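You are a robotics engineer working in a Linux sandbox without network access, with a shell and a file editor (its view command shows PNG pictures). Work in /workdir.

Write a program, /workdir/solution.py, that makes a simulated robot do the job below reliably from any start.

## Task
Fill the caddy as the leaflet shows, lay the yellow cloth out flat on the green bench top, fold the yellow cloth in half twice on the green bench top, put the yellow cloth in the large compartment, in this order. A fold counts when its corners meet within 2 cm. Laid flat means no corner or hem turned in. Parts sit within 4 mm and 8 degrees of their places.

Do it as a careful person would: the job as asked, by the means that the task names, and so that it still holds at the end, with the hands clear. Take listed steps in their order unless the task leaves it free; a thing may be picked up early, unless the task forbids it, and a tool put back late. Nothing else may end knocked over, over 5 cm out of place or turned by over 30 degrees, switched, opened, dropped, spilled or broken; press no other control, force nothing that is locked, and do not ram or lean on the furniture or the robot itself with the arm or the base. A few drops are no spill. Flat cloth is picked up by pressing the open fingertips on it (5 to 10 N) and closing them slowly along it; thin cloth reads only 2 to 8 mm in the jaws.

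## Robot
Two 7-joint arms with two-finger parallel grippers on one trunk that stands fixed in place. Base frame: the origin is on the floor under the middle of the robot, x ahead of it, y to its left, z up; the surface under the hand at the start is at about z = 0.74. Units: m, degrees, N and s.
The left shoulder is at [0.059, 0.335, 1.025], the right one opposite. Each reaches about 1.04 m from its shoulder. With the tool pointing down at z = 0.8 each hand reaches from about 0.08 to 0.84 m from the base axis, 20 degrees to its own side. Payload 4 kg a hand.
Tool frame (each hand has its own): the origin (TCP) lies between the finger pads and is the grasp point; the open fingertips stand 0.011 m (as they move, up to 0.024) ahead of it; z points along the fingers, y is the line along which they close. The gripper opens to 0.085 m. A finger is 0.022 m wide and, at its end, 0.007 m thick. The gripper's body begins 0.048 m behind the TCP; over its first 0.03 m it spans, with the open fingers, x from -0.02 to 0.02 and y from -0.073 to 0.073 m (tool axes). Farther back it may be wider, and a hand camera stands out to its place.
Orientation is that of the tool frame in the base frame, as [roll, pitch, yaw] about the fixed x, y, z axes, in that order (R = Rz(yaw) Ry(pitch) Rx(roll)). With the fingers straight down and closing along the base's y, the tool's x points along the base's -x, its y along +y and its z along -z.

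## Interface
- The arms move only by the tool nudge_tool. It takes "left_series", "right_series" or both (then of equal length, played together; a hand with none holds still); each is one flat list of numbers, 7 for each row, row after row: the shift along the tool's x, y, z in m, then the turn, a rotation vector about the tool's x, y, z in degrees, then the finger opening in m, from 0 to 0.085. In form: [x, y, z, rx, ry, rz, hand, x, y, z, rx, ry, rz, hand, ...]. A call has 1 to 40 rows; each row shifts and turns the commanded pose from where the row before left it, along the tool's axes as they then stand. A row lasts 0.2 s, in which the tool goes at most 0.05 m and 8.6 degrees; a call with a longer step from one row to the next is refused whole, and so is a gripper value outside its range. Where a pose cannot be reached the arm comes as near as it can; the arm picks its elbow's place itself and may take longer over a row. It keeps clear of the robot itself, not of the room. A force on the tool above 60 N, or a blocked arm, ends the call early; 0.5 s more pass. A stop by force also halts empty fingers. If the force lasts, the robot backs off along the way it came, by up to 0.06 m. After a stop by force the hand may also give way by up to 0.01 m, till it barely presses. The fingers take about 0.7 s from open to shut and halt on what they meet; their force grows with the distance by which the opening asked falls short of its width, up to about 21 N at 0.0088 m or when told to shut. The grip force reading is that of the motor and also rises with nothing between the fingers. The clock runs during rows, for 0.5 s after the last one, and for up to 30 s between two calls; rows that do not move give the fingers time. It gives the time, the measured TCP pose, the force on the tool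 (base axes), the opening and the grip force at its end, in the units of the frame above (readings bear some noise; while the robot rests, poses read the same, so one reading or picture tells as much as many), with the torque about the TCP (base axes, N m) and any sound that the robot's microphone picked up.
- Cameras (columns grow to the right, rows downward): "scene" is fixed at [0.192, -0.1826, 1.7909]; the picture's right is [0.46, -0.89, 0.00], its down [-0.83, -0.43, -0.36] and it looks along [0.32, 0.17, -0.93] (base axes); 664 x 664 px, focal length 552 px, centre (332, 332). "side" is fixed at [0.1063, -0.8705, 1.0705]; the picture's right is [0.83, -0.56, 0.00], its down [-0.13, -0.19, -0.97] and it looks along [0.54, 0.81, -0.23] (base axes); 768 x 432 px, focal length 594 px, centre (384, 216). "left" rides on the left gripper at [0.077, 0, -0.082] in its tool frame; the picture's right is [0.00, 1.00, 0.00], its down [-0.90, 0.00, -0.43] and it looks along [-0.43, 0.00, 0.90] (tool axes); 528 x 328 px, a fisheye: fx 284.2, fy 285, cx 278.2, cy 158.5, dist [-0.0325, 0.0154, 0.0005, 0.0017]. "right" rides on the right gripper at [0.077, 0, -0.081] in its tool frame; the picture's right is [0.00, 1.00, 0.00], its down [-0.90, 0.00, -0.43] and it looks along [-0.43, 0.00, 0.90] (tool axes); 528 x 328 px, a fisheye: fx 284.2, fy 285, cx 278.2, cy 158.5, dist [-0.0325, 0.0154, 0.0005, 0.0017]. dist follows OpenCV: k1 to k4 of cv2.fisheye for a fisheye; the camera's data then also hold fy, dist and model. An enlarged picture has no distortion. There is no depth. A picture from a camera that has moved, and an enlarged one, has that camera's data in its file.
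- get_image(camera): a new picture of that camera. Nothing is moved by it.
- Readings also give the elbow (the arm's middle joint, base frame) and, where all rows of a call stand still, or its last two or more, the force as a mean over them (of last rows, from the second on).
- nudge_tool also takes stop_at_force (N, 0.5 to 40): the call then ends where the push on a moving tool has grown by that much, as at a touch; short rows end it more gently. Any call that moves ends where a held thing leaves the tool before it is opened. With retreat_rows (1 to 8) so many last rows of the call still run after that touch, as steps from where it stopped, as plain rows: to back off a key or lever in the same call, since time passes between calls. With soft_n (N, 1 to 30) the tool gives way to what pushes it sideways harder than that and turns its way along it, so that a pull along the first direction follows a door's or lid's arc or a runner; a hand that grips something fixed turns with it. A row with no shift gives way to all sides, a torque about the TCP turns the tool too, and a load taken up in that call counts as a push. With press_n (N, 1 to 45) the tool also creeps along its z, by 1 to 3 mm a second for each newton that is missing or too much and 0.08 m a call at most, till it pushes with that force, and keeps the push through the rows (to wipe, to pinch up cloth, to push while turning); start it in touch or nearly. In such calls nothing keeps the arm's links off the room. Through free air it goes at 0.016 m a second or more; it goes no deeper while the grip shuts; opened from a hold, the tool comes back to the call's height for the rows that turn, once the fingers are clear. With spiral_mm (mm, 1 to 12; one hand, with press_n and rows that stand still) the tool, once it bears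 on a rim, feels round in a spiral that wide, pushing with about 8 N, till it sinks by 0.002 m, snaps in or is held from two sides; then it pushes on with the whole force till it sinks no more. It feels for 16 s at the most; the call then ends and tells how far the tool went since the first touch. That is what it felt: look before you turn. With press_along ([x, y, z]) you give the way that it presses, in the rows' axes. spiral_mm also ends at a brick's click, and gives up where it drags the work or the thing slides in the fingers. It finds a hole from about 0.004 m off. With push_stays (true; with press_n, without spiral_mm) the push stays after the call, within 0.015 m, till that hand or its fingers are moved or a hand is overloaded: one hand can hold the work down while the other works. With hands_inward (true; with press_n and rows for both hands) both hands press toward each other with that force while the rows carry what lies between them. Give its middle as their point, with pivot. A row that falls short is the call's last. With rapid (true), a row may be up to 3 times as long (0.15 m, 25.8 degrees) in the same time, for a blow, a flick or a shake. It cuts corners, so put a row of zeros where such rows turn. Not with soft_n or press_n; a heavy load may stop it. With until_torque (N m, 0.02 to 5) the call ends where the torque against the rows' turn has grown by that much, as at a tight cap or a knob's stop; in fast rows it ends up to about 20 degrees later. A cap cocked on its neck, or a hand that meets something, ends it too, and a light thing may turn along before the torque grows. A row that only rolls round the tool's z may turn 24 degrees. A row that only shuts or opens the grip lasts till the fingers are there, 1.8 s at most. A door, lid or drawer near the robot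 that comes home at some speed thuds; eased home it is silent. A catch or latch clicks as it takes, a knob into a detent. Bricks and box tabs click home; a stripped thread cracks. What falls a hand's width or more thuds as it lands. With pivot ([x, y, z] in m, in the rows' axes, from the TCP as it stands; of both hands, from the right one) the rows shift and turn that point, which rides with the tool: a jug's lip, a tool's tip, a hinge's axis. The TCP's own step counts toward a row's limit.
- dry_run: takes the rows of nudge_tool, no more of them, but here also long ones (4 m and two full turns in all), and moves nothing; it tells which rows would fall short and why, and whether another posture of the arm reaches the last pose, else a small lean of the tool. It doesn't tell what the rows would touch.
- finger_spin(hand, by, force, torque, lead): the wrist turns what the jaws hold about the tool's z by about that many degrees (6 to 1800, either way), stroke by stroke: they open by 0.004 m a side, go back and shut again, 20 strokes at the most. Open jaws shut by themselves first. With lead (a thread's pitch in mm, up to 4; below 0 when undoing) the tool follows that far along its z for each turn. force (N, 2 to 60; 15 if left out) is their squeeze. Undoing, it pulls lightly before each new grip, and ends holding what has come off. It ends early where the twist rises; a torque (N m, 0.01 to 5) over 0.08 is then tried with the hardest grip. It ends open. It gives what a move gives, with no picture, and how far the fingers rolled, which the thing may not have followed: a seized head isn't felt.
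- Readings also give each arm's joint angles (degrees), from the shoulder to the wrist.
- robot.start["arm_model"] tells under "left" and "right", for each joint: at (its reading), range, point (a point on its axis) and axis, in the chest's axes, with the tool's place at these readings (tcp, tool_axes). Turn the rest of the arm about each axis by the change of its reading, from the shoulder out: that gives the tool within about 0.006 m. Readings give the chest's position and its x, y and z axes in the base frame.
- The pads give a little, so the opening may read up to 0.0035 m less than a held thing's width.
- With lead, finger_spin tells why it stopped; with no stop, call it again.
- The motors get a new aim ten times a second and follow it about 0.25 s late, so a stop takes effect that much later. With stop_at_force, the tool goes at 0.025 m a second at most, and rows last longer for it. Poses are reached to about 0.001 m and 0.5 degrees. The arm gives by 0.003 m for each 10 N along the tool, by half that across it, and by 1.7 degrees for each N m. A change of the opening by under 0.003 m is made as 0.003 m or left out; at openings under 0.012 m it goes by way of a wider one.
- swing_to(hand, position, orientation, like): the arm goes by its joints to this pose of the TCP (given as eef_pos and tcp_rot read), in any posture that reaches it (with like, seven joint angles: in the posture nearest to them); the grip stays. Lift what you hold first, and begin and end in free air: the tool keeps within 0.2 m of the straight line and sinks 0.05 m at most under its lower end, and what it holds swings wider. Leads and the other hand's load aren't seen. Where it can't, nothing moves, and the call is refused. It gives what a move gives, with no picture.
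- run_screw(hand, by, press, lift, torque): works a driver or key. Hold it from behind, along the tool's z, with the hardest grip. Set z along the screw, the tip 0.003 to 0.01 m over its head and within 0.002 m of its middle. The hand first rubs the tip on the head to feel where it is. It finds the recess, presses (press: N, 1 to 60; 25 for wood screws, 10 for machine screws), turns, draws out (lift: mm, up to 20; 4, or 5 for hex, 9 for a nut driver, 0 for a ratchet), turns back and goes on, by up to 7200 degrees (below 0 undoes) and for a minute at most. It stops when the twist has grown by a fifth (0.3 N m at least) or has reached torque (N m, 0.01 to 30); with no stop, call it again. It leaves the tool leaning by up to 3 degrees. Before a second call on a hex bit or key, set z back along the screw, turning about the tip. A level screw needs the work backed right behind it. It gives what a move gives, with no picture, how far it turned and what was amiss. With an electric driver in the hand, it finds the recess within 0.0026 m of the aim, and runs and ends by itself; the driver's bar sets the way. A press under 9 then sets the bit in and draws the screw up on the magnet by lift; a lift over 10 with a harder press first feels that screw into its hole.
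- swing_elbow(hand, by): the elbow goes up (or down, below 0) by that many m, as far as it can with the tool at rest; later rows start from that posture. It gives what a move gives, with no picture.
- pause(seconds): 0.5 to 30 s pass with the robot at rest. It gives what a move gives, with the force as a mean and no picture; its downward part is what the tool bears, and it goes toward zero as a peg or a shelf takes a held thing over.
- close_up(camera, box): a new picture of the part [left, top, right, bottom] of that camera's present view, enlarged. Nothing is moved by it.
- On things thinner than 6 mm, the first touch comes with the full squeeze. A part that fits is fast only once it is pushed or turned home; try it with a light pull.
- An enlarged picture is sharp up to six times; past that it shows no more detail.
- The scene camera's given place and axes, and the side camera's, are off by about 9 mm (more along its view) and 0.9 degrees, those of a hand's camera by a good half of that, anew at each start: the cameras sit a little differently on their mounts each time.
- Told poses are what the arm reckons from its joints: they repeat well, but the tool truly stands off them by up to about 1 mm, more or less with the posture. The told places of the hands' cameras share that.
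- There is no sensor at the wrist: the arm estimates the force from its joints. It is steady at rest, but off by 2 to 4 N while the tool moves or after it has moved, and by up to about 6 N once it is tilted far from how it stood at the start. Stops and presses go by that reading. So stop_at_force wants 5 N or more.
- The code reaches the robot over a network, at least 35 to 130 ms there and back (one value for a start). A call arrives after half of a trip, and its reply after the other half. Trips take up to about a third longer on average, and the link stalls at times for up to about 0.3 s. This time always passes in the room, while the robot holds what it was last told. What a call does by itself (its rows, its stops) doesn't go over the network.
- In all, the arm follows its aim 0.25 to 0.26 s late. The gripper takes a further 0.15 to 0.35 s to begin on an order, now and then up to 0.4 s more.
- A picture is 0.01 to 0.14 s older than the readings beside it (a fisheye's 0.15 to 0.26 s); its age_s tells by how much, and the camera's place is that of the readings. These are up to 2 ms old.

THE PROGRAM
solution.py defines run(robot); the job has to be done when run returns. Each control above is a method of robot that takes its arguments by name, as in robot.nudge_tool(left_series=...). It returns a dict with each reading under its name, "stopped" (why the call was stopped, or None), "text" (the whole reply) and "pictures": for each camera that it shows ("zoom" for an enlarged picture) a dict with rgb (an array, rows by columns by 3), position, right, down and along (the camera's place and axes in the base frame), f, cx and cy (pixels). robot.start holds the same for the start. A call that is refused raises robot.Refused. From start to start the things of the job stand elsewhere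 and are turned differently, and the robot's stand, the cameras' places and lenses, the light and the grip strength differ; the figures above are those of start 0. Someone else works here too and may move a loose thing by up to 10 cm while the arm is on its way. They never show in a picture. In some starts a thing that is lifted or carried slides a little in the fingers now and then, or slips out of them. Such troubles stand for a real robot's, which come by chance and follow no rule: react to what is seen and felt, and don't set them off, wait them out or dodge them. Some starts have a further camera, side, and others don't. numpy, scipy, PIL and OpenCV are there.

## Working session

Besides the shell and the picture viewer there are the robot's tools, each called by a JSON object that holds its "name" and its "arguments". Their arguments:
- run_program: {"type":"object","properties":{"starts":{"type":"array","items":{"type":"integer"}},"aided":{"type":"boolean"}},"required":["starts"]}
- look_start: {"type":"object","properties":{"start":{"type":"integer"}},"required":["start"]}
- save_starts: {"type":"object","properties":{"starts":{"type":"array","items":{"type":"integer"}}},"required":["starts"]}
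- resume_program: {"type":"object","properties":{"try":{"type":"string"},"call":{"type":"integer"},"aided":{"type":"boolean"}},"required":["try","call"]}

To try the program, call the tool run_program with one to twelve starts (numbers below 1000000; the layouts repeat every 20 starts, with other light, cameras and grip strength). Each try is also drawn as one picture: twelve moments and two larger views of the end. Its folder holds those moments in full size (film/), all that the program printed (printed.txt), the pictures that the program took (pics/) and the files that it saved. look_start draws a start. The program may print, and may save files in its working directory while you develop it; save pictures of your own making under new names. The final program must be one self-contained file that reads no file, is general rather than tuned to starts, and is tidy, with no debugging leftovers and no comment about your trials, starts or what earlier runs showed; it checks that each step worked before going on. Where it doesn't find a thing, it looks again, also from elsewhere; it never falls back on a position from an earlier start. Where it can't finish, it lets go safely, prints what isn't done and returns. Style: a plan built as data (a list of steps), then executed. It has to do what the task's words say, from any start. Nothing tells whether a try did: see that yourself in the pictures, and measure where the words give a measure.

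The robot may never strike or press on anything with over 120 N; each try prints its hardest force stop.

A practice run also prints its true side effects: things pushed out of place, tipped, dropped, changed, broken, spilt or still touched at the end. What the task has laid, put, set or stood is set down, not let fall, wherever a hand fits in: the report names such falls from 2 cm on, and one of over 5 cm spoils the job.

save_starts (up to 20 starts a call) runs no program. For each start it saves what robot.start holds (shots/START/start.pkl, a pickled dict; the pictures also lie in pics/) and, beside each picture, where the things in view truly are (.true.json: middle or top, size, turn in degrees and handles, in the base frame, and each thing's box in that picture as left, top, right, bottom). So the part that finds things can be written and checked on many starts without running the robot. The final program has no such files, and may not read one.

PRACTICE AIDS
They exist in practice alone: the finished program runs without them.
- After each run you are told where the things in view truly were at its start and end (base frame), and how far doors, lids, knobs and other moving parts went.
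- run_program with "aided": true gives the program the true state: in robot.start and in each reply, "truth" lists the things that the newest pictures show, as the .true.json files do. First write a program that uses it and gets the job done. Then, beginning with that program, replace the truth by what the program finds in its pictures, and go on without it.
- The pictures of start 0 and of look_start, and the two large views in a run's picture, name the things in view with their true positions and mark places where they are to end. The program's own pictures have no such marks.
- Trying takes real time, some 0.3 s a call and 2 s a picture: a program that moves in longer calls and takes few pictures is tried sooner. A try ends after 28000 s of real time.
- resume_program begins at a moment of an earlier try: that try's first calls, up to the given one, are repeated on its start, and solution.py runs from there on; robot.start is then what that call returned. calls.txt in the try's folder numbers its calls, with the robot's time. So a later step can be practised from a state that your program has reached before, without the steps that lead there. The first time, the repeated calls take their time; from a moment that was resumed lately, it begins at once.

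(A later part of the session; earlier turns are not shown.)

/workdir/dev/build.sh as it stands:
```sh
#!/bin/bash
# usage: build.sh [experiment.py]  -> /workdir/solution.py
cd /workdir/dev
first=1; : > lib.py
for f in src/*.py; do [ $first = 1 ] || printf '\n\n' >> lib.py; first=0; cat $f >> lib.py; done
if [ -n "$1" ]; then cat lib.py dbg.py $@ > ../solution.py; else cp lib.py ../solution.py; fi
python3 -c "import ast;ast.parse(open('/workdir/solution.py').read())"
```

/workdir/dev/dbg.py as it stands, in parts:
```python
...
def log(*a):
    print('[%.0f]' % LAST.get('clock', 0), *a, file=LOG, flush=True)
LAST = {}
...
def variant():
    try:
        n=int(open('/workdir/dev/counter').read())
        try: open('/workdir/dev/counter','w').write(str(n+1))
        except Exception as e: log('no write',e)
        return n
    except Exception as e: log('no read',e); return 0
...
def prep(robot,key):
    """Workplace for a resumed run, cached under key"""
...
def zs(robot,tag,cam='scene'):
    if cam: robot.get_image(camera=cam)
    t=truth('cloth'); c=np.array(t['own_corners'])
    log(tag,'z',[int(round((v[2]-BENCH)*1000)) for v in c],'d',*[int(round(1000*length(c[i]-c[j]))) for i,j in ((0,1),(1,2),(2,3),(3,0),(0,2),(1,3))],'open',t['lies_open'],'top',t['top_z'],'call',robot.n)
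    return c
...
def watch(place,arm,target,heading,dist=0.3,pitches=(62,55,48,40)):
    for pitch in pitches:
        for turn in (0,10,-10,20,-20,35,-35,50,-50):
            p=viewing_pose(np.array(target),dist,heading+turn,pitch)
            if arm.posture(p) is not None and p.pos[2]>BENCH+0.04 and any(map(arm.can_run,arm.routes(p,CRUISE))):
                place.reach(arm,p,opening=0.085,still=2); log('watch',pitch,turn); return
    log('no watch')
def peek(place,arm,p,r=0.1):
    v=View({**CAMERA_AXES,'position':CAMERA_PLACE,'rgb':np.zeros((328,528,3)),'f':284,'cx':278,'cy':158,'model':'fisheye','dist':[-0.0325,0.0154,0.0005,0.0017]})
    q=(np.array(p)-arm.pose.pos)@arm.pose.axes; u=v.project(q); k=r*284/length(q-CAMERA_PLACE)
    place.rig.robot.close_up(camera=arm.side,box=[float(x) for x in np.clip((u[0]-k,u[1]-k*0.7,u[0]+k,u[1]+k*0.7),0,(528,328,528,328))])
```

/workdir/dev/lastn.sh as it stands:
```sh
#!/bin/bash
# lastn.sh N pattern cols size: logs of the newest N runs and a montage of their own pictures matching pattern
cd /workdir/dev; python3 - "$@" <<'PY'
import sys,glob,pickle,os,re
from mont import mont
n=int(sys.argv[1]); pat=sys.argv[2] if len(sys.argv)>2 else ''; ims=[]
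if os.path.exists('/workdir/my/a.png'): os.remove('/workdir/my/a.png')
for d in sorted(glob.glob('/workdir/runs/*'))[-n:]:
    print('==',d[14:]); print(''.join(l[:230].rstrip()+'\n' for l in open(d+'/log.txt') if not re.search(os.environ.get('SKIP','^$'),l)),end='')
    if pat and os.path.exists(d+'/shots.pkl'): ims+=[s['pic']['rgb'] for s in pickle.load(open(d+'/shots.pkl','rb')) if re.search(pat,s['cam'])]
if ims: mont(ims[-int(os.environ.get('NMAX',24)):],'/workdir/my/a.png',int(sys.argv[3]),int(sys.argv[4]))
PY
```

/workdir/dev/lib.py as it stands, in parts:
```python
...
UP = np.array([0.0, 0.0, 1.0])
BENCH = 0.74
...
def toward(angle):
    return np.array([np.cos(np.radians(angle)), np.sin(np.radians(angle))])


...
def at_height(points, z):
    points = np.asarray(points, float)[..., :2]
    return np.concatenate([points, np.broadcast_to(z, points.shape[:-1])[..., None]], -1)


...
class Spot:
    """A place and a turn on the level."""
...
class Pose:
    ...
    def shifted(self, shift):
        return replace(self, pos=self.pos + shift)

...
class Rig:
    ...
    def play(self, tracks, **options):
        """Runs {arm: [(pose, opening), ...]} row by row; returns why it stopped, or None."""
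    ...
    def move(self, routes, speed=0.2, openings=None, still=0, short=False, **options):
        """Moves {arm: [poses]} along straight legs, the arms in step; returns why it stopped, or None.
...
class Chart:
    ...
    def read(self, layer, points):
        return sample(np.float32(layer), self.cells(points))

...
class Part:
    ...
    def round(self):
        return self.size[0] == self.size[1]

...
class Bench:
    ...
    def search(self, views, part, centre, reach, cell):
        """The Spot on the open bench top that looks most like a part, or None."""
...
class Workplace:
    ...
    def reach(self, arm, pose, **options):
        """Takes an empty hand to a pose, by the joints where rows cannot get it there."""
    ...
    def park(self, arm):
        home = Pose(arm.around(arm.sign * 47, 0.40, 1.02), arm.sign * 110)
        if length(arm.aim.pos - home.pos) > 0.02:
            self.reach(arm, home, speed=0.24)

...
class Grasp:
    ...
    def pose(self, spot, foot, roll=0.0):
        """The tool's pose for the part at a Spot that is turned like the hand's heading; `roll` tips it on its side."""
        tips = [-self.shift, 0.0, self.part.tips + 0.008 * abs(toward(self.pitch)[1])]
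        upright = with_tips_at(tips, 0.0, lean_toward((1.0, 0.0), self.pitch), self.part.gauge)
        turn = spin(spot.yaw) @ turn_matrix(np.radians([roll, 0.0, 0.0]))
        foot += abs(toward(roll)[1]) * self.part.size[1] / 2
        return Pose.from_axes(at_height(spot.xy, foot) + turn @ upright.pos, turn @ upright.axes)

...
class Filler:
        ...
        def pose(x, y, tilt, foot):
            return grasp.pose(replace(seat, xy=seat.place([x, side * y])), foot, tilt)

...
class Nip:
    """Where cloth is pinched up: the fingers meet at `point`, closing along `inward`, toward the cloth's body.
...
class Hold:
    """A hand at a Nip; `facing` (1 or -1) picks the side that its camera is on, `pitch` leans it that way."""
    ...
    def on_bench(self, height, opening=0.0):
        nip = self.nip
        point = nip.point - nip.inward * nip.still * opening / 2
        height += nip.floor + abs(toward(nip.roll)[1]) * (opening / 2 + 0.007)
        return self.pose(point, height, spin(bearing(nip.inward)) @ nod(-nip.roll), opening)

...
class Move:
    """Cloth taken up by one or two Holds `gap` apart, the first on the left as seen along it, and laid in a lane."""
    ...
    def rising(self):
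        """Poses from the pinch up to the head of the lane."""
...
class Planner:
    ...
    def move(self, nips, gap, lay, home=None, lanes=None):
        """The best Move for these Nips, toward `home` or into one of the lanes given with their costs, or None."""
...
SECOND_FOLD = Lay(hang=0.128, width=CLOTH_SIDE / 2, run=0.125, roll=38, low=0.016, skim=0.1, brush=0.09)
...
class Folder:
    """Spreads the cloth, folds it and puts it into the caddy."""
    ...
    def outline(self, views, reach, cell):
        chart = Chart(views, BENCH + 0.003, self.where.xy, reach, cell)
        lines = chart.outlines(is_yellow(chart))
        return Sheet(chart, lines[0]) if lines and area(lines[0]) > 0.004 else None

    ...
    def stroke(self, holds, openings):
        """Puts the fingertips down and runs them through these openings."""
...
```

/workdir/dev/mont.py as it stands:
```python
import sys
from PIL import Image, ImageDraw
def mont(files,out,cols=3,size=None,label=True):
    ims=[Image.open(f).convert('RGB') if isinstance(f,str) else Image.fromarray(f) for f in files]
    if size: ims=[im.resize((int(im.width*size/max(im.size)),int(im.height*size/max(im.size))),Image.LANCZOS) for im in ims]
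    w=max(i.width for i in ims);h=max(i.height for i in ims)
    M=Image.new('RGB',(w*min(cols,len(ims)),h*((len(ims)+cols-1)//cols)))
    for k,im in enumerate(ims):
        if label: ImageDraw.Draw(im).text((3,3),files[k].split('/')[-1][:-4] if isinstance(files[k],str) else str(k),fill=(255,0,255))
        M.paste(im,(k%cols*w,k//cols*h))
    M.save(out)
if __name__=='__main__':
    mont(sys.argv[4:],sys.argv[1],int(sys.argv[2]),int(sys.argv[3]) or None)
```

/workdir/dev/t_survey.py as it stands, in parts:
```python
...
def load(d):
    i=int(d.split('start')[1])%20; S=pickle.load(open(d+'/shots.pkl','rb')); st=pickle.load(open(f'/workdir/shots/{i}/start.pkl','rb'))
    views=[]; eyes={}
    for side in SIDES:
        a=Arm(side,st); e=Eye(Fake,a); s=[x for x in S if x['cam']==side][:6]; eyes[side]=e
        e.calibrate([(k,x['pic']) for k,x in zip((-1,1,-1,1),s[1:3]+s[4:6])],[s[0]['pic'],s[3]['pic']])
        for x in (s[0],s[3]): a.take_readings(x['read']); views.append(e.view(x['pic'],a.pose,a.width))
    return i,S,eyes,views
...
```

{"name": "resume_program", "arguments": {"try": "066_start46", "call": 228, "aided": true}}

```text
start 46: the program ran to its end; ended at 549 s after 28 calls; force stops 0; side effects: none; picture: runs/081_start46/film.png
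truly, at the start (base frame, m): wooden caddy middle [0.641, -0.393, 0.755], turned -4.0 degrees; divider middle [0.452, 0.17, 0.758], turned -109.0 degrees; cream shoe brush middle [0.583, 0.347, 0.759], turned -99.0 degrees; black shoe brush middle [0.701, -0.064, 0.759], turned -90.0 degrees; round dauber middle [0.623, 0.014, 0.758], turned 81.0 degrees; red wax tin middle [0.419, 0.379, 0.752], turned 139.0 degrees; yellow cloth middle [0.674, 0.166, 0.763], its own corners [[0.662, 0.178, 0.741], [0.679, 0.072, 0.742], [0.612, 0.201, 0.741], [0.651, 0.269, 0.742]], 19% lying open; green bench top top [0.68, -0.1, 0.74], turned -90.0 degrees; large compartment top [0.646, -0.334, 0.746], turned -4.0 degrees
truly, at the end (base frame, m): wooden caddy middle [0.642, -0.396, 0.755], turned -4.0 degrees; divider middle [0.639, -0.448, 0.764], turned 176.0 degrees; cream shoe brush middle [0.607, -0.482, 0.765], turned 176.0 degrees; black shoe brush middle [0.603, -0.535, 0.765], turned 176.0 degrees; round dauber middle [0.703, -0.489, 0.764], turned 50.0 degrees; red wax tin middle [0.7, -0.542, 0.758], turned 33.0 degrees; yellow cloth middle [0.459, 0.17, 0.744], its own corners [[0.391, 0.243, 0.748], [0.397, 0.244, 0.749], [0.395, 0.242, 0.744], [0.393, 0.241, 0.741]], 26% lying open; green bench top top [0.68, -0.1, 0.74], turned -90.0 degrees; large compartment top [0.646, -0.337, 0.746], turned -4.0 degrees
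```

```bash
cd /workdir/dev; ./lastn.sh 1 left 2 600
```

```text
== 081_start46
[488] ready z [7, 5, 1, 14] d 4 292 13 294 294 292 open 0.51 top 0.754 call 1
[488] variant 0
[489] SEE 0 cover 0.52 size [302. 151.] lacks [145, 145, 143, 42]  | open 0.51 top 0.754 d 4 292 13 294 294 292
[489] edge 0.5490000247955322 spot Spot(xy=array([0.4536, 0.0189]), yaw=90.08864029496908)
[489] 1 0 Nip(point=array([0.4536, 0.0189]), inward=array([-0.0015,  1.    ]), slant=0.0, span=0.07, still=0.0, wad=(0.0009, 0.025), floor=0.0, roll=0.0, press=8.0) Spot(xy=array([0.46, 0.12]), yaw=90.0)
[499]   astray 0
[513]   lifted [0.0051] [0.0051] [0.0051]
[518] hang z [23, 20, 21, 19] d 9 5 30 31 4 29 open 0.08 top 0.91 call 12
[520] stage z [-54, -58, -57, -59] d 11 6 30 32 5 29 open 0.08 top 0.833 call 14
[520] [-1.6 -0.4  0. ] 0.0051
[522] stage z [-58, -61, -61, -60] d 10 2 18 21 8 19 open 0.12 top 0.816 call 16
[522] [-1.6  0.4  0.6] 0.0051
[525] stage z [9, 9, 4, 1] d 7 6 4 9 7 10 open 0.24 top 0.789 call 18
[525] [-0.6  1.1 -0.8] 0.0047
[529]   laid [0.0047] [-1.  1. -0.]
[533] laid z [8, 9, 4, 1] d 6 6 4 8 6 9 open 0.26 top 0.755 call 22
[538] SEE 1 cover 0.26 size [153. 151.] lacks [206, 151, 151, 145]  | open 0.26 top 0.755 d 6 6 4 8 6 9
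[538] seen z [8, 9, 4, 1] d 6 6 4 8 6 9 open 0.26 top 0.755 call 25
[538] spine [0.4618 0.0896] release [0.46 0.12]
[549] watch 62 20
```

View /workdir/my/a.png

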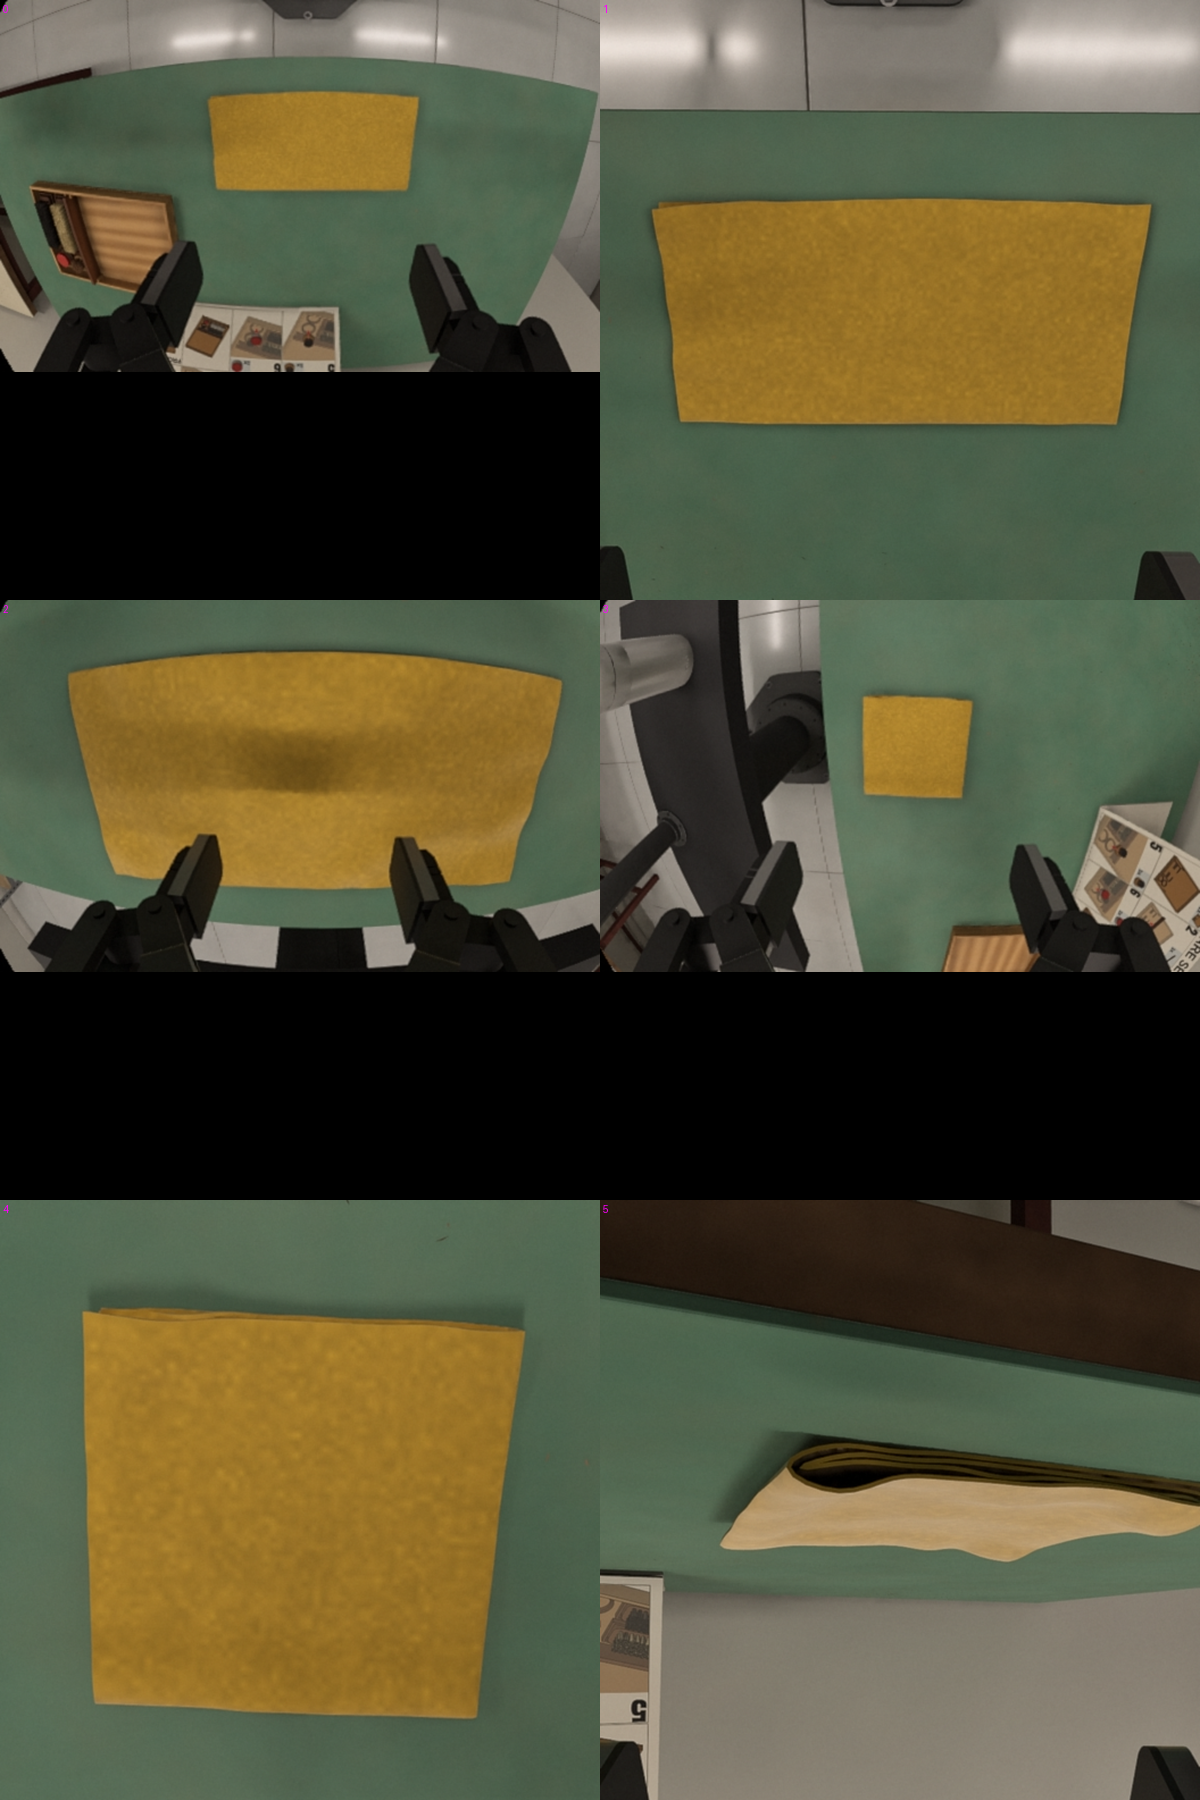

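```bash
cd /workdir/dev
python3 summ.py '06[56]*,080*' 30 | grep -E "==|F1|F2|STOW" | sed -e 's/<[^>]*>/<>/g' | cut -c1-200 | awk '/^==/{h=$2; next} {print h, $0}'
```

```text
066_start41   F1@275/641s trail1.0 w2.4/2.4 [11: 304x152 gaps[2, 18] h15] 
066_start41   F2@291/697s trail0.0 w4.1 [12: 159x152 max30 [10, 3, 27, 22, 8, 30] h24] 
066_start41   STOW@304/735s w6.0 <> [13: 160x155 max9 [8, 6, 6, 7, 9, 6] h27] <>
066_start42   F1@415/1148s trail1.0 w4.8/2.4 [20: 305x153 gaps[17, 32] h18] 
066_start42   F2@432/1205s trail-0.0 w3.7 [21: 155x153 max48 [48, 20, 16, 32, 33, 23] h29] 
066_start42   STOW@445/1243s w4.1 [22: 179x158 max46 [46, 14, 8, 36, 34, 17] h35] <> 
066_start44   F1@288/723s trail1.0 w4.0/4.5 [13: 309x142 gaps[15, 50] h26] 
066_start44   F2@306/784s trail0.0 w4.5 [14: 178x154 max63 [56, 63, 43, 17, 60, 52] h36] <> 
066_start45   F1@213/501s trail1.0 w2.4/2.4 [7: 301x150 gaps[3, 15] h16] 
066_start45   F2@231/561s trail-0.0 w4.8 [8: 157x152 max50 [11, 9, 45, 48, 4, 50] h21] 
066_start45   STOW@244/603s w4.0 [9: 185x167 max48 [46, 5, 7, 43, 48, 9] h25] <> 
066_start46   F1@211/432s trail1.0 w2.3/2.3 [4: 301x151 gaps[4, 13] h14] 
066_start46   F2@228/487s trail0.0 w5.1 [5: 156x151 max53 [5, 4, 48, 53, 6, 48] h20] 
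066_start46   STOW@241/529s w5.1 [6: 162x156 max9 [6, 7, 6, 8, 4, 9] h22] <>
066_start47   F1@292/634s trail1.0 w2.4/2.4 [8: 301x151 gaps[7, 16] h17] 
066_start47   F2@308/689s trail-0.0 w3.2 [9: 163x162 max21 [11, 12, 9, 21, 16, 15] h33] 
066_start47   STOW@321/721s w2.0 <> [10: 160x157 max20 [15, 11, 9, 20, 16, 12] h33] w2.0 <> <> [11: 162x161 max20 [17, 12, 9, 20, 17, 14] h28] w3.2 [12: 215x211 max195 [113, 28, 195, 144, 108, 177] h51] <> 
080_start41   F1@460/1284s trail1.0 w3.6/10.8 [25: 305x150 gaps[14, 27] h26] 
080_start41   F2@477/1344s trail0.1 w3.1 [26: 162x154 max31 [18, 13, 24, 31, 20, 27] h31] 
080_start41   STOW@490/1386s <> [27: 158x153 max31 [18, 13, 24, 31, 20, 27] h31] w1.9 <> [28: 159x154 max30 [18, 12, 24, 30, 18, 27] h24] w2.4 <> [29: 158x153 max30 [18, 12, 25, 30, 17, 27] h24] w2.4 <> [30: 156x
080_start42   F1@238/556s trail1.0 w3.1/3.1 <> <> [7: 307x139 gaps[6, 43] h14] 
080_start42   F2@255/619s trail0.0 w3.1 [8: 159x137 max43 [41, 43, 17, 13, 7, 29] h32] <> 
080_start42   F1@351/940s trail1.0 w2.4/2.4 <> [16: 300x153 gaps[2, 4] h9] 
080_start42   F2@371/989s trail0.0 w3.1 [17: 160x159 max38 [27, 14, 26, 11, 38, 16] h20] 
080_start42   STOW@384/1032s w2.7 [18: 163x160 max16 [10, 10, 12, 4, 16, 7] h26] <>
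080_start44   F1@364/903s trail1.0 w2.9/2.4 [15: 300x151 gaps[5, 6] h11] 
080_start44   F2@381/975s trail0.0 w3.5 [16: 185x154 max57 [57, 27, 10, 29, 33, 34] h30] <> 
080_start44   F1@445/1167s trail1.0 w3.5/4.0 [22: 307x137 gaps[11, 19] h18] 
080_start44   F2@462/1227s trail0.0 w2.9 [23: 172x149 max43 [21, 37, 39, 16, 43, 13] h29] <> <>
080_start45   F1@361/983s trail1.0 w2.4/10.0 [19: 300x152 gaps[6, 22] h16] 
080_start45   F2@378/1042s trail0.1 w4.0 [20: 161x154 max43 [25, 29, 43, 26, 20, 33] h33] 
080_start45   STOW@393/1096s w2.4 <> [21: 158x153 max39 [24, 29, 39, 25, 20, 29] h32] w2.0 <> [22: 158x152 max38 [24, 29, 38, 26, 19, 28] h32] w2.0 <> [23: 158x152 max38 [25, 29, 38, 26, 19, 28] h32] w2.4 <> [24:
080_start46   F1@279/676s trail-1.0 w2.3/2.3 <> [9: 302x149 gaps[9, 15] h13] 
080_start46   F2@295/725s trail0.0 w3.5 [10: 154x150 max16 [13, 5, 10, 16, 14, 11] h24] 
080_start46   STOW@308/764s w2.0 <> [11: 151x151 max16 [12, 5, 9, 16, 13, 11] h25] w1.6 <> [12: 152x151 max16 [13, 5, 9, 16, 13, 11] h25] w2.0 <> [13: 152x151 max16 [12, 5, 9, 16, 13, 11] h25] w1.6 <> [14: 152x15
080_start54   F1@284/734s trail1.0 w3.1/2.8 [11: 304x149 gaps[13, 16] h39] 
080_start54   F2@302/796s trail-0.0 <> [12: 301x138 max298 [16, 286, 13, 295, 298, 284] h39] <> 
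080_start54   F1@453/1301s trail1.0 w2.5/2.8 [26: 301x153 gaps[6, 19] h19] 
080_start54   F2@470/1363s trail-0.0 w3.7 [27: 165x155 max40 [40, 10, 20, 17, 37, 24] h36] 
080_start54   STOW@483/1413s w1.9 <> [28: 165x152 max39 [39, 11, 19, 17, 36, 23] h35] w1.9 <> [29: 166x153 max39 [39, 10, 20, 17, 37, 23] h34] w1.9 <> [30: 166x152 max40 [40, 11, 20, 18, 37, 24] h33] w1.9 <> [31:
```

```bash
cd /workdir/dev; cat > t14.py <<'E'
import pickle,glob,re,numpy as np
for d in sorted(glob.glob('/workdir/runs/066*')+glob.glob('/workdir/runs/080*')):
    try: S,M=pickle.load(open(d+'/sheets.pkl','rb'))
    except Exception as e: continue
    L=open(d+'/log.txt').read().splitlines(); last=None
    for i,l in enumerate(L):
        m=re.search(r'SEE (\d+)',l)
        if m: last=int(m[1])
        m=re.search(r'\] fold (\d) along',l)
        if m:
            mv=L[i+1]; lif=next((x for x in L[i+1:i+6] if 'lifted' in x),None)
            if not lif: continue
            hs=eval(re.search(r'move (\[.*\)\])',mv)[1]); c=np.array(S[last]['truth']['own_corners'])[:,:2]
            mm=[x for x in M if np.allclose(x[1][0][0],hs[0][3],atol=1e-3)][0]; inw=mm[1][0][1]
            w=re.findall(r'\[([\d., ]+)\]',lif.split('lifted')[1])
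            off=[]
            for h,(p,_) in zip(hs,mm[1]):
                if m[1]=='1':
                    k=np.argsort(np.linalg.norm(c-p,axis=1))[:2]; off.append(round((p-c[k].mean(0))@inw*1000,1))
                else: off.append(round((p-c.mean(0))@inw*1000,1))
            print(d[14:],'F'+m[1],[h[:3] for h in hs],'off',[float(o) for o in off],w,'top',S[last]['truth']['top_z'])
E
python3 t14.py | sort -k2,2 -s
```

```text
066_start41 F1 [('right', -1, 0), ('left', -1, 0)] off [3.2, -2.1] ['0.0024, 0.0024', '0.0024, 0.0024', '0.0024, 0.0024'] top 0.753
066_start42 F1 [('right', 1, 0), ('left', 1, 0)] off [-3.5, 1.7] ['0.0051, 0.0024', '0.0048, 0.0024', '0.0048, 0.0024'] top 0.755
066_start44 F1 [('right', 1, 0), ('left', 1, 0)] off [-1.1, -3.3] ['0.004, 0.0045', '0.004, 0.0045', '0.004, 0.0045'] top 0.749
066_start45 F1 [('right', 1, 0), ('left', 1, 0)] off [-2.4, -3.4] ['0.0048, 0.0024', '0.0024, 0.0024', '0.0024, 0.0024'] top 0.752
066_start46 F1 [('right', 1, 0), ('left', 1, 0)] off [0.8, -2.6] ['0.0047, 0.0023', '0.0023, 0.0023', '0.0023, 0.0023'] top 0.752
066_start47 F1 [('left', -1, 0), ('right', -1, 0)] off [-1.2, 0.8] ['0.0024, 0.0052', '0.0024, 0.0024', '0.0024, 0.0024'] top 0.753
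080_start41 F1 [('right', 1, 0), ('left', 1, 0)] off [0.7, 4.0] ['0.0067, 0.0108', '0.0036, 0.0108', '0.0036, 0.0108'] top 0.756
080_start42 F1 [('right', 1, 0), ('left', 1, 0)] off [0.7, -1.2] ['0.0054, 0.0031', '0.0031, 0.0031', '0.0031, 0.0031'] top 0.753
080_start42 F1 [('left', -1, 0), ('right', -1, 0)] off [2.3, 0.0] ['0.0024, 0.0024', '0.0024, 0.0024', '0.0024, 0.0024'] top 0.755
080_start44 F1 [('right', 1, 0), ('left', 1, 0)] off [2.6, 2.6] ['0.0029, 0.0045', '0.0029, 0.0024', '0.0029, 0.0024'] top 0.748
080_start44 F1 [('right', 1, 0), ('left', 1, 0)] off [1.1, 1.6] ['0.0035, 0.0045', '0.0035, 0.004', '0.0035, 0.004'] top 0.753
080_start45 F1 [('right', 1, 0), ('left', 1, 0)] off [0.7, 3.3] ['0.0044, 0.01', '0.0024, 0.01', '0.0024, 0.01'] top 0.755
080_start46 F1 [('left', -1, 0), ('right', -1, 0)] off [0.3, 6.3] ['0.0023, 0.0023', '0.0023, 0.0023', '0.0023, 0.0023'] top 0.751
080_start54 F1 [('right', 1, 0), ('left', 1, 0)] off [-3.1, -1.3] ['0.0053, 0.0028', '0.0031, 0.0028', '0.0031, 0.0028'] top 0.754
080_start54 F1 [('right', 1, 0), ('left', 1, 0)] off [0.4, 0.1] ['0.0025, 0.0028', '0.0025, 0.0028', '0.0025, 0.0028'] top 0.754
066_start41 F2 [('left', 1, 0)] off [-4.1] ['0.0041', '0.0041', '0.0041'] top 0.755
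066_start42 F2 [('left', 1, 0)] off [0.5] ['0.0037', '0.0037', '0.0037'] top 0.758
066_start44 F2 [('left', 1, 0)] off [-6.9] ['0.0045', '0.0045', '0.0045'] top 0.766
066_start45 F2 [('left', 1, 0)] off [-0.7] ['0.0048', '0.0048', '0.0048'] top 0.756
066_start46 F2 [('left', 1, 0)] off [-1.0] ['0.0051', '0.0051', '0.0051'] top 0.754
066_start47 F2 [('left', 1, 0)] off [-0.5] ['0.0032', '0.0032', '0.0032'] top 0.757
080_start41 F2 [('left', 1, 0)] off [5.0] ['0.0031', '0.0031', '0.0031'] top 0.766
080_start42 F2 [('left', 1, 0)] off [7.3] ['0.0031', '0.0031', '0.0031'] top 0.754
080_start42 F2 [('left', -1, 0)] off [2.3] ['0.0109', '0.0031', '0.0031'] top 0.749
080_start44 F2 [('left', 1, 0)] off [0.9] ['0.0045', '0.0035', '0.0035'] top 0.751
080_start44 F2 [('left', 1, 0)] off [-1.9] ['0.0029', '0.0029', '0.0029'] top 0.758
080_start45 F2 [('right', 1, 0)] off [2.6] ['0.0044', '0.004', '0.004'] top 0.756
080_start46 F2 [('left', 1, 0)] off [4.8] ['0.0062', '0.0035', '0.0035'] top 0.753
080_start54 F2 [('left', 1, 0)] off [0.5] ['0.0068', '0.0047', '0.0037'] top 0.759
```

```bash
cd /workdir/dev; cat > e24.py <<'E'
@exp
def run(robot):
    place=prep(robot,'46'); rig=place.rig; F=Folder(place); k=variant(); b=place.bench
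    span,off,press=[(0.07,0.005,8),(0.054,0.001,8),(0.054,0.005,8),(0.084,0.001,8),(0.084,0.005,8),(0.07,0.005,13),(0.07,0.003,5)][k]; log('variant',k,span,off,press)
    nip=Nip(np.array([0.4536,0.0199+off]),toward(90),span=span,still=0.0,press=press)
    hold=Hold(rig.left,nip,1,0); move=Move((hold,),0.0,SECOND_FOLD,Spot(np.array([0.46,0.12]),90.))
    place.park(rig.right); place.reach(rig.left,hold.on_bench(0.06,span),opening=span,speed=0.24)
    T=at_height(nip.point-[0.06,0],BENCH+0.015); watch(place,rig.right,T,0,0.24,(62,55,48))
    F.stroke(move.holds,np.linspace(span,0.0,int(span/0.0065)+2)); w=[rig.left.width]; peek(place,rig.right,T,0.06)
    rig.play({hold.arm:[(hold.arm.aim.shifted(0.001*min(row,6)*UP),0.0) for row in range(1,9)]}); w.append(rig.left.width)
    F.run(move.rising()[0],speed=0.1); w.append(rig.left.width); peek(place,rig.right,T+0.03*UP,0.08)
    F.run({rig.left:hold.on_bench(0.15)},speed=0.15,still=2); w.append(rig.left.width); zs(robot,str(w))
E
echo 0 > counter; ./build.sh e24.py
```

```text
(no output)
```

{"name": "resume_program", "arguments": {"try": "066_start46", "call": 228, "aided": true}}

```text
start 46: the program ran to its end; ended at 516 s after 11 calls; force stops 0; side effects: polish cloth is still touched; picture: runs/082_start46/film.png
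truly, at the start (base frame, m): wooden caddy middle [0.641, -0.393, 0.755], turned -4.0 degrees; divider middle [0.452, 0.17, 0.758], turned -109.0 degrees; cream shoe brush middle [0.583, 0.347, 0.759], turned -99.0 degrees; black shoe brush middle [0.701, -0.064, 0.759], turned -90.0 degrees; round dauber middle [0.623, 0.014, 0.758], turned 81.0 degrees; red wax tin middle [0.419, 0.379, 0.752], turned 139.0 degrees; yellow cloth middle [0.674, 0.166, 0.763], its own corners [[0.662, 0.178, 0.741], [0.679, 0.072, 0.742], [0.612, 0.201, 0.741], [0.651, 0.269, 0.742]], 19% lying open; green bench top top [0.68, -0.1, 0.74], turned -90.0 degrees; large compartment top [0.646, -0.334, 0.746], turned -4.0 degrees
truly, at the end (base frame, m): wooden caddy middle [0.642, -0.396, 0.755], turned -4.0 degrees; divider middle [0.639, -0.448, 0.764], turned 176.0 degrees; cream shoe brush middle [0.607, -0.482, 0.765], turned 176.0 degrees; black shoe brush middle [0.603, -0.535, 0.765], turned 176.0 degrees; round dauber middle [0.703, -0.489, 0.764], turned 50.0 degrees; red wax tin middle [0.7, -0.542, 0.758], turned 33.0 degrees; yellow cloth middle [0.455, 0.028, 0.833], its own corners [[0.4, 0.03, 0.764], [0.411, 0.028, 0.754], [0.383, 0.022, 0.767], [0.4, 0.0, 0.763]], 8% lying open; green bench top top [0.68, -0.1, 0.74], turned -90.0 degrees; large compartment top [0.646, -0.337, 0.746], turned -4.0 degrees
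```

{"name": "resume_program", "arguments": {"try": "066_start46", "call": 228, "aided": true}}

```text
start 46: the program ran to its end; ended at 520 s after 11 calls; force stops 0; side effects: polish cloth is still touched; picture: runs/083_start46/film.png
truly, at the start (base frame, m): wooden caddy middle [0.641, -0.393, 0.755], turned -4.0 degrees; divider middle [0.452, 0.17, 0.758], turned -109.0 degrees; cream shoe brush middle [0.583, 0.347, 0.759], turned -99.0 degrees; black shoe brush middle [0.701, -0.064, 0.759], turned -90.0 degrees; round dauber middle [0.623, 0.014, 0.758], turned 81.0 degrees; red wax tin middle [0.419, 0.379, 0.752], turned 139.0 degrees; yellow cloth middle [0.674, 0.166, 0.763], its own corners [[0.662, 0.178, 0.741], [0.679, 0.072, 0.742], [0.612, 0.201, 0.741], [0.651, 0.269, 0.742]], 19% lying open; green bench top top [0.68, -0.1, 0.74], turned -90.0 degrees; large compartment top [0.646, -0.334, 0.746], turned -4.0 degrees
truly, at the end (base frame, m): wooden caddy middle [0.642, -0.396, 0.755], turned -4.0 degrees; divider middle [0.639, -0.448, 0.764], turned 176.0 degrees; cream shoe brush middle [0.607, -0.482, 0.765], turned 176.0 degrees; black shoe brush middle [0.603, -0.535, 0.765], turned 176.0 degrees; round dauber middle [0.703, -0.489, 0.764], turned 50.0 degrees; red wax tin middle [0.7, -0.542, 0.758], turned 33.0 degrees; yellow cloth middle [0.452, 0.023, 0.801], its own corners [[0.392, 0.054, 0.763], [0.411, 0.087, 0.746], [0.41, -0.051, 0.741], [0.399, 0.001, 0.748]], 19% lying open; green bench top top [0.68, -0.1, 0.74], turned -90.0 degrees; large compartment top [0.646, -0.337, 0.746], turned -4.0 degrees
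```

{"name": "resume_program", "arguments": {"try": "066_start46", "call": 228, "aided": true}}

```text
start 46: the program ran to its end; ended at 514 s after 11 calls; force stops 0; side effects: polish cloth is still touched; picture: runs/084_start46/film.png
truly, at the start (base frame, m): wooden caddy middle [0.641, -0.393, 0.755], turned -4.0 degrees; divider middle [0.452, 0.17, 0.758], turned -109.0 degrees; cream shoe brush middle [0.583, 0.347, 0.759], turned -99.0 degrees; black shoe brush middle [0.701, -0.064, 0.759], turned -90.0 degrees; round dauber middle [0.623, 0.014, 0.758], turned 81.0 degrees; red wax tin middle [0.419, 0.379, 0.752], turned 139.0 degrees; yellow cloth middle [0.674, 0.166, 0.763], its own corners [[0.662, 0.178, 0.741], [0.679, 0.072, 0.742], [0.612, 0.201, 0.741], [0.651, 0.269, 0.742]], 19% lying open; green bench top top [0.68, -0.1, 0.74], turned -90.0 degrees; large compartment top [0.646, -0.334, 0.746], turned -4.0 degrees
truly, at the end (base frame, m): wooden caddy middle [0.642, -0.396, 0.755], turned -4.0 degrees; divider middle [0.639, -0.448, 0.764], turned 176.0 degrees; cream shoe brush middle [0.607, -0.482, 0.765], turned 176.0 degrees; black shoe brush middle [0.603, -0.535, 0.765], turned 176.0 degrees; round dauber middle [0.703, -0.489, 0.764], turned 50.0 degrees; red wax tin middle [0.7, -0.542, 0.758], turned 33.0 degrees; yellow cloth middle [0.451, 0.024, 0.802], its own corners [[0.378, 0.035, 0.767], [0.412, 0.11, 0.745], [0.417, -0.061, 0.741], [0.412, -0.008, 0.748]], 21% lying open; green bench top top [0.68, -0.1, 0.74], turned -90.0 degrees; large compartment top [0.646, -0.337, 0.746], turned -4.0 degrees
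```

{"name": "resume_program", "arguments": {"try": "066_start46", "call": 228, "aided": true}}

```text
start 46: the program ran to its end; ended at 515 s after 11 calls; force stops 0; side effects: polish cloth is still touched; picture: runs/085_start46/film.png
truly, at the start (base frame, m): wooden caddy middle [0.641, -0.393, 0.755], turned -4.0 degrees; divider middle [0.452, 0.17, 0.758], turned -109.0 degrees; cream shoe brush middle [0.583, 0.347, 0.759], turned -99.0 degrees; black shoe brush middle [0.701, -0.064, 0.759], turned -90.0 degrees; round dauber middle [0.623, 0.014, 0.758], turned 81.0 degrees; red wax tin middle [0.419, 0.379, 0.752], turned 139.0 degrees; yellow cloth middle [0.674, 0.166, 0.763], its own corners [[0.662, 0.178, 0.741], [0.679, 0.072, 0.742], [0.612, 0.201, 0.741], [0.651, 0.269, 0.742]], 19% lying open; green bench top top [0.68, -0.1, 0.74], turned -90.0 degrees; large compartment top [0.646, -0.334, 0.746], turned -4.0 degrees
truly, at the end (base frame, m): wooden caddy middle [0.642, -0.396, 0.755], turned -4.0 degrees; divider middle [0.639, -0.448, 0.764], turned 176.0 degrees; cream shoe brush middle [0.607, -0.482, 0.765], turned 176.0 degrees; black shoe brush middle [0.603, -0.535, 0.765], turned 176.0 degrees; round dauber middle [0.703, -0.489, 0.764], turned 50.0 degrees; red wax tin middle [0.7, -0.542, 0.758], turned 33.0 degrees; yellow cloth middle [0.447, 0.023, 0.838], its own corners [[0.391, 0.055, 0.78], [0.386, 0.031, 0.767], [0.382, 0.033, 0.768], [0.383, 0.002, 0.769]], 8% lying open; green bench top top [0.68, -0.1, 0.74], turned -90.0 degrees; large compartment top [0.646, -0.337, 0.746], turned -4.0 degrees
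```

{"name": "resume_program", "arguments": {"try": "066_start46", "call": 228, "aided": true}}

```text
start 46: the program ran to its end; ended at 521 s after 11 calls; force stops 0; side effects: polish cloth is still touched; picture: runs/086_start46/film.png
truly, at the start (base frame, m): wooden caddy middle [0.641, -0.393, 0.755], turned -4.0 degrees; divider middle [0.452, 0.17, 0.758], turned -109.0 degrees; cream shoe brush middle [0.583, 0.347, 0.759], turned -99.0 degrees; black shoe brush middle [0.701, -0.064, 0.759], turned -90.0 degrees; round dauber middle [0.623, 0.014, 0.758], turned 81.0 degrees; red wax tin middle [0.419, 0.379, 0.752], turned 139.0 degrees; yellow cloth middle [0.674, 0.166, 0.763], its own corners [[0.662, 0.178, 0.741], [0.679, 0.072, 0.742], [0.612, 0.201, 0.741], [0.651, 0.269, 0.742]], 19% lying open; green bench top top [0.68, -0.1, 0.74], turned -90.0 degrees; large compartment top [0.646, -0.334, 0.746], turned -4.0 degrees
truly, at the end (base frame, m): wooden caddy middle [0.642, -0.396, 0.755], turned -4.0 degrees; divider middle [0.639, -0.448, 0.764], turned 176.0 degrees; cream shoe brush middle [0.607, -0.482, 0.765], turned 176.0 degrees; black shoe brush middle [0.603, -0.535, 0.765], turned 176.0 degrees; round dauber middle [0.703, -0.489, 0.764], turned 50.0 degrees; red wax tin middle [0.7, -0.542, 0.758], turned 33.0 degrees; yellow cloth middle [0.446, 0.026, 0.838], its own corners [[0.366, 0.048, 0.819], [0.396, 0.011, 0.762], [0.389, 0.01, 0.763], [0.399, -0.013, 0.766]], 10% lying open; green bench top top [0.68, -0.1, 0.74], turned -90.0 degrees; large compartment top [0.646, -0.337, 0.746], turned -4.0 degrees
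```

```bash
cd /workdir/dev; ./lastn.sh 5 right 4 330
```

```text
== 082_start46
[488] variant 0 0.07 0.005 8
[504] watch 62 0
[516] [0.0031, 0.0031, 0.0031, 0.0031] z [24, 14, 27, 23] d 15 32 28 30 19 32 open 0.08 top 0.909 call 11
== 083_start46
[488] variant 1 0.054 0.001 8
[504] watch 62 0
[520] [0.0105, 0.0105, 0.0105, 0.0105] z [23, 6, 1, 8] d 42 138 55 55 109 86 open 0.19 top 0.898 call 11
== 084_start46
[488] variant 2 0.054 0.005 8
[504] watch 62 0
[514] [0.0101, 0.0101, 0.0101, 0.0101] z [27, 5, 1, 8] d 85 171 54 58 107 118 open 0.21 top 0.899 call 11
== 085_start46
[488] variant 3 0.084 0.001 8
[503] watch 62 0
[515] [0.0043, 0.0043, 0.0043, 0.0043] z [39, 27, 28, 29] d 29 5 30 57 29 29 open 0.08 top 0.914 call 11
== 086_start46
[488] variant 4 0.084 0.005 8
[503] watch 62 0
[521] [0.007, 0.0062, 0.0043, 0.0043] z [79, 22, 23, 26] d 74 8 24 86 71 23 open 0.1 top 0.91 call 11
```

View /workdir/my/a.png

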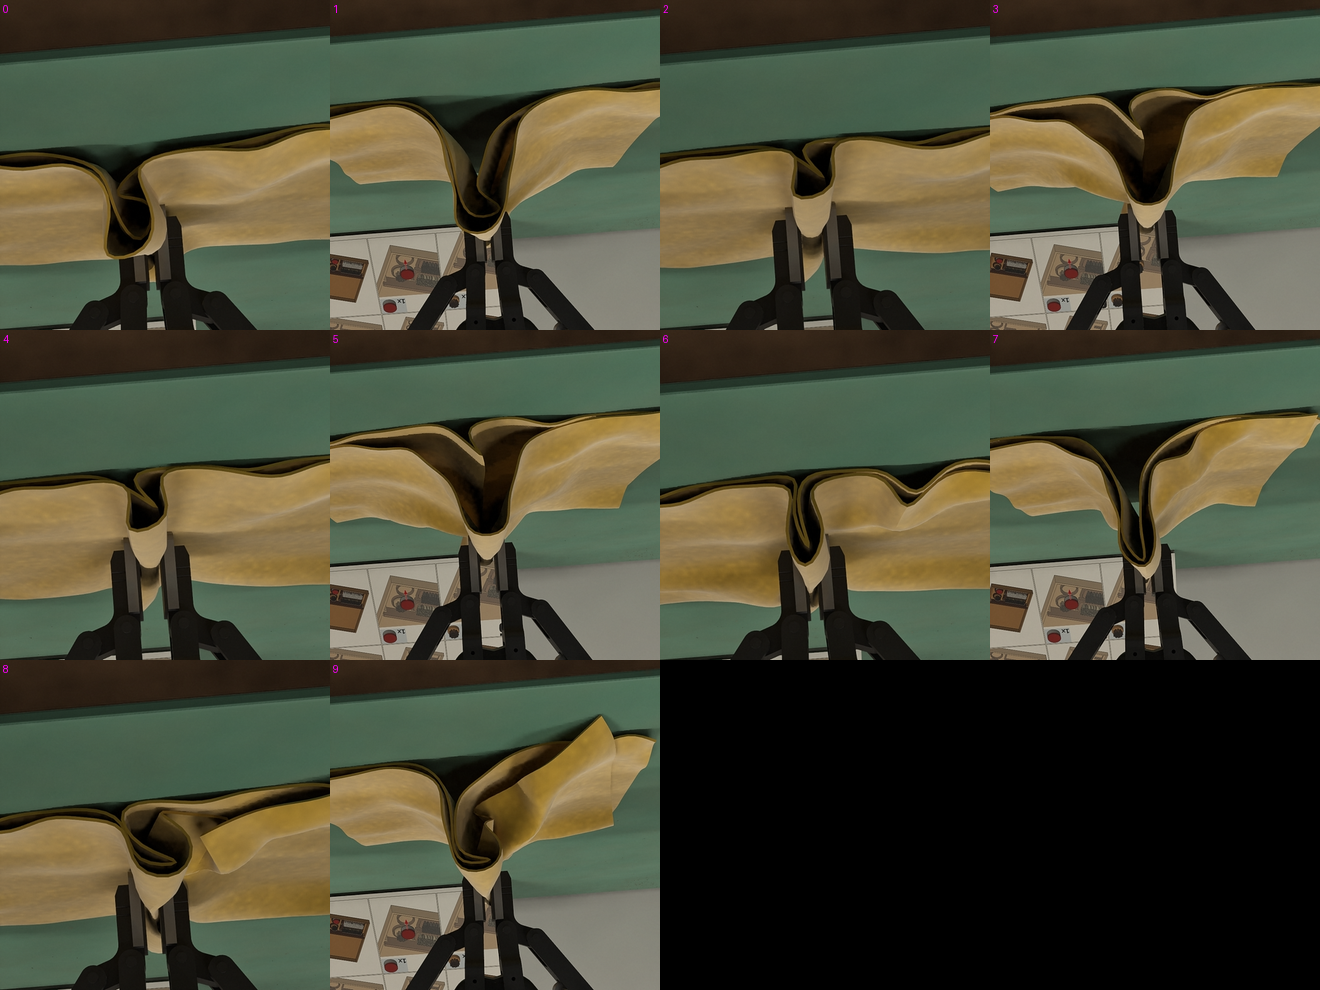

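```bash
cd /workdir/dev; cat > e24.py <<'E'
@exp
def run(robot):
    place=prep(robot,'46'); rig=place.rig; F=Folder(place); k=variant(); b=place.bench
    span,off,press,step=[(0.07,0.005,14,0.0065),(0.07,0.005,22,0.0065),(0.07,0.005,4,0.0065),(0.07,0.005,8,0.0031)][k]; log('variant',k,span,off,press,step)
    nip=Nip(np.array([0.4536,0.0199+off]),toward(90),span=span,still=0.0,press=press)
    hold=Hold(rig.left,nip,1,0); move=Move((hold,),0.0,SECOND_FOLD,Spot(np.array([0.46,0.12]),90.))
    place.park(rig.right); place.reach(rig.left,hold.on_bench(0.06,span),opening=span,speed=0.24)
    T=at_height(nip.point-[0.06,0],BENCH+0.015); watch(place,rig.right,T,0,0.24,(62,55,48))
    op=np.linspace(span,0.0,int(span/step)+2); n=len(op)
    rig.move({hold.arm:[hold.on_bench(0.006,span)]},speed=0.15)
    for part in (op[:n//3+1],op[n//3:2*n//3+1],op[2*n//3:]):
        z=rig.left.aim.pos[2]-hold.on_bench(0,part[0]).pos[2]
        asked=[part[0]]*3+list(part)+[part[-1]]*2; reached=[part[0]]*5+list(part)
        rig.play({hold.arm:[(hold.on_bench(z,a),b_) for a,b_ in zip(reached,asked)]},press_n=press)
        log(rig.left.width,rig.left.force,LAST['left_wrist_torque'],rig.left.pose.lean.round(2),'z',round(1000*(rig.left.pose.pos[2]-hold.on_bench(0,rig.left.width).pos[2]),1)); peek(place,rig.right,T,0.06)
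    w=[]
    rig.play({hold.arm:[(hold.arm.aim.shifted(0.001*min(row,8)*UP),0.0) for row in range(1,10)]}); w.append(rig.left.width)
    F.run(move.rising()[0],speed=0.1); w.append(rig.left.width); peek(place,rig.right,T+0.03*UP,0.08)
    F.run({rig.left:hold.on_bench(0.15)},speed=0.15,still=2); w.append(rig.left.width); zs(robot,str(w))
E
echo 0 > counter; ./build.sh e24.py
```

```text
(no output)
```

{"name": "resume_program", "arguments": {"try": "066_start46", "call": 228, "aided": true}}

```text
start 46: the program ran to its end; ended at 526 s after 15 calls; force stops 0; side effects: polish cloth is still touched; picture: runs/087_start46/film.png
truly, at the start (base frame, m): wooden caddy middle [0.641, -0.393, 0.755], turned -4.0 degrees; divider middle [0.452, 0.17, 0.758], turned -109.0 degrees; cream shoe brush middle [0.583, 0.347, 0.759], turned -99.0 degrees; black shoe brush middle [0.701, -0.064, 0.759], turned -90.0 degrees; round dauber middle [0.623, 0.014, 0.758], turned 81.0 degrees; red wax tin middle [0.419, 0.379, 0.752], turned 139.0 degrees; yellow cloth middle [0.674, 0.166, 0.763], its own corners [[0.662, 0.178, 0.741], [0.679, 0.072, 0.742], [0.612, 0.201, 0.741], [0.651, 0.269, 0.742]], 19% lying open; green bench top top [0.68, -0.1, 0.74], turned -90.0 degrees; large compartment top [0.646, -0.334, 0.746], turned -4.0 degrees
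truly, at the end (base frame, m): wooden caddy middle [0.642, -0.396, 0.755], turned -4.0 degrees; divider middle [0.639, -0.448, 0.764], turned 176.0 degrees; cream shoe brush middle [0.607, -0.482, 0.765], turned 176.0 degrees; black shoe brush middle [0.603, -0.535, 0.765], turned 176.0 degrees; round dauber middle [0.703, -0.489, 0.764], turned 50.0 degrees; red wax tin middle [0.7, -0.542, 0.758], turned 33.0 degrees; yellow cloth middle [0.45, 0.024, 0.839], its own corners [[0.381, 0.029, 0.773], [0.389, 0.022, 0.771], [0.379, 0.01, 0.777], [0.396, -0.015, 0.774]], 7% lying open; green bench top top [0.68, -0.1, 0.74], turned -90.0 degrees; large compartment top [0.646, -0.337, 0.746], turned -4.0 degrees
```

{"name": "resume_program", "arguments": {"try": "066_start46", "call": 228, "aided": true}}

```text
start 46: the program ran to its end; ended at 563 s after 16 calls; force stops 0; side effects: polish cloth is still touched; picture: runs/088_start46/film.png
truly, at the start (base frame, m): wooden caddy middle [0.641, -0.393, 0.755], turned -4.0 degrees; divider middle [0.452, 0.17, 0.758], turned -109.0 degrees; cream shoe brush middle [0.583, 0.347, 0.759], turned -99.0 degrees; black shoe brush middle [0.701, -0.064, 0.759], turned -90.0 degrees; round dauber middle [0.623, 0.014, 0.758], turned 81.0 degrees; red wax tin middle [0.419, 0.379, 0.752], turned 139.0 degrees; yellow cloth middle [0.674, 0.166, 0.763], its own corners [[0.662, 0.178, 0.741], [0.679, 0.072, 0.742], [0.612, 0.201, 0.741], [0.651, 0.269, 0.742]], 19% lying open; green bench top top [0.68, -0.1, 0.74], turned -90.0 degrees; large compartment top [0.646, -0.334, 0.746], turned -4.0 degrees
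truly, at the end (base frame, m): wooden caddy middle [0.642, -0.396, 0.755], turned -4.0 degrees; divider middle [0.639, -0.448, 0.764], turned 176.0 degrees; cream shoe brush middle [0.607, -0.482, 0.765], turned 176.0 degrees; black shoe brush middle [0.603, -0.535, 0.765], turned 176.0 degrees; round dauber middle [0.703, -0.489, 0.764], turned 50.0 degrees; red wax tin middle [0.7, -0.542, 0.758], turned 33.0 degrees; yellow cloth middle [0.438, 0.022, 0.784], its own corners [[0.372, 0.02, 0.753], [0.377, 0.132, 0.744], [0.381, -0.096, 0.741], [0.376, 0.002, 0.755]], 31% lying open; green bench top top [0.68, -0.1, 0.74], turned -90.0 degrees; large compartment top [0.646, -0.337, 0.746], turned -4.0 degrees
```

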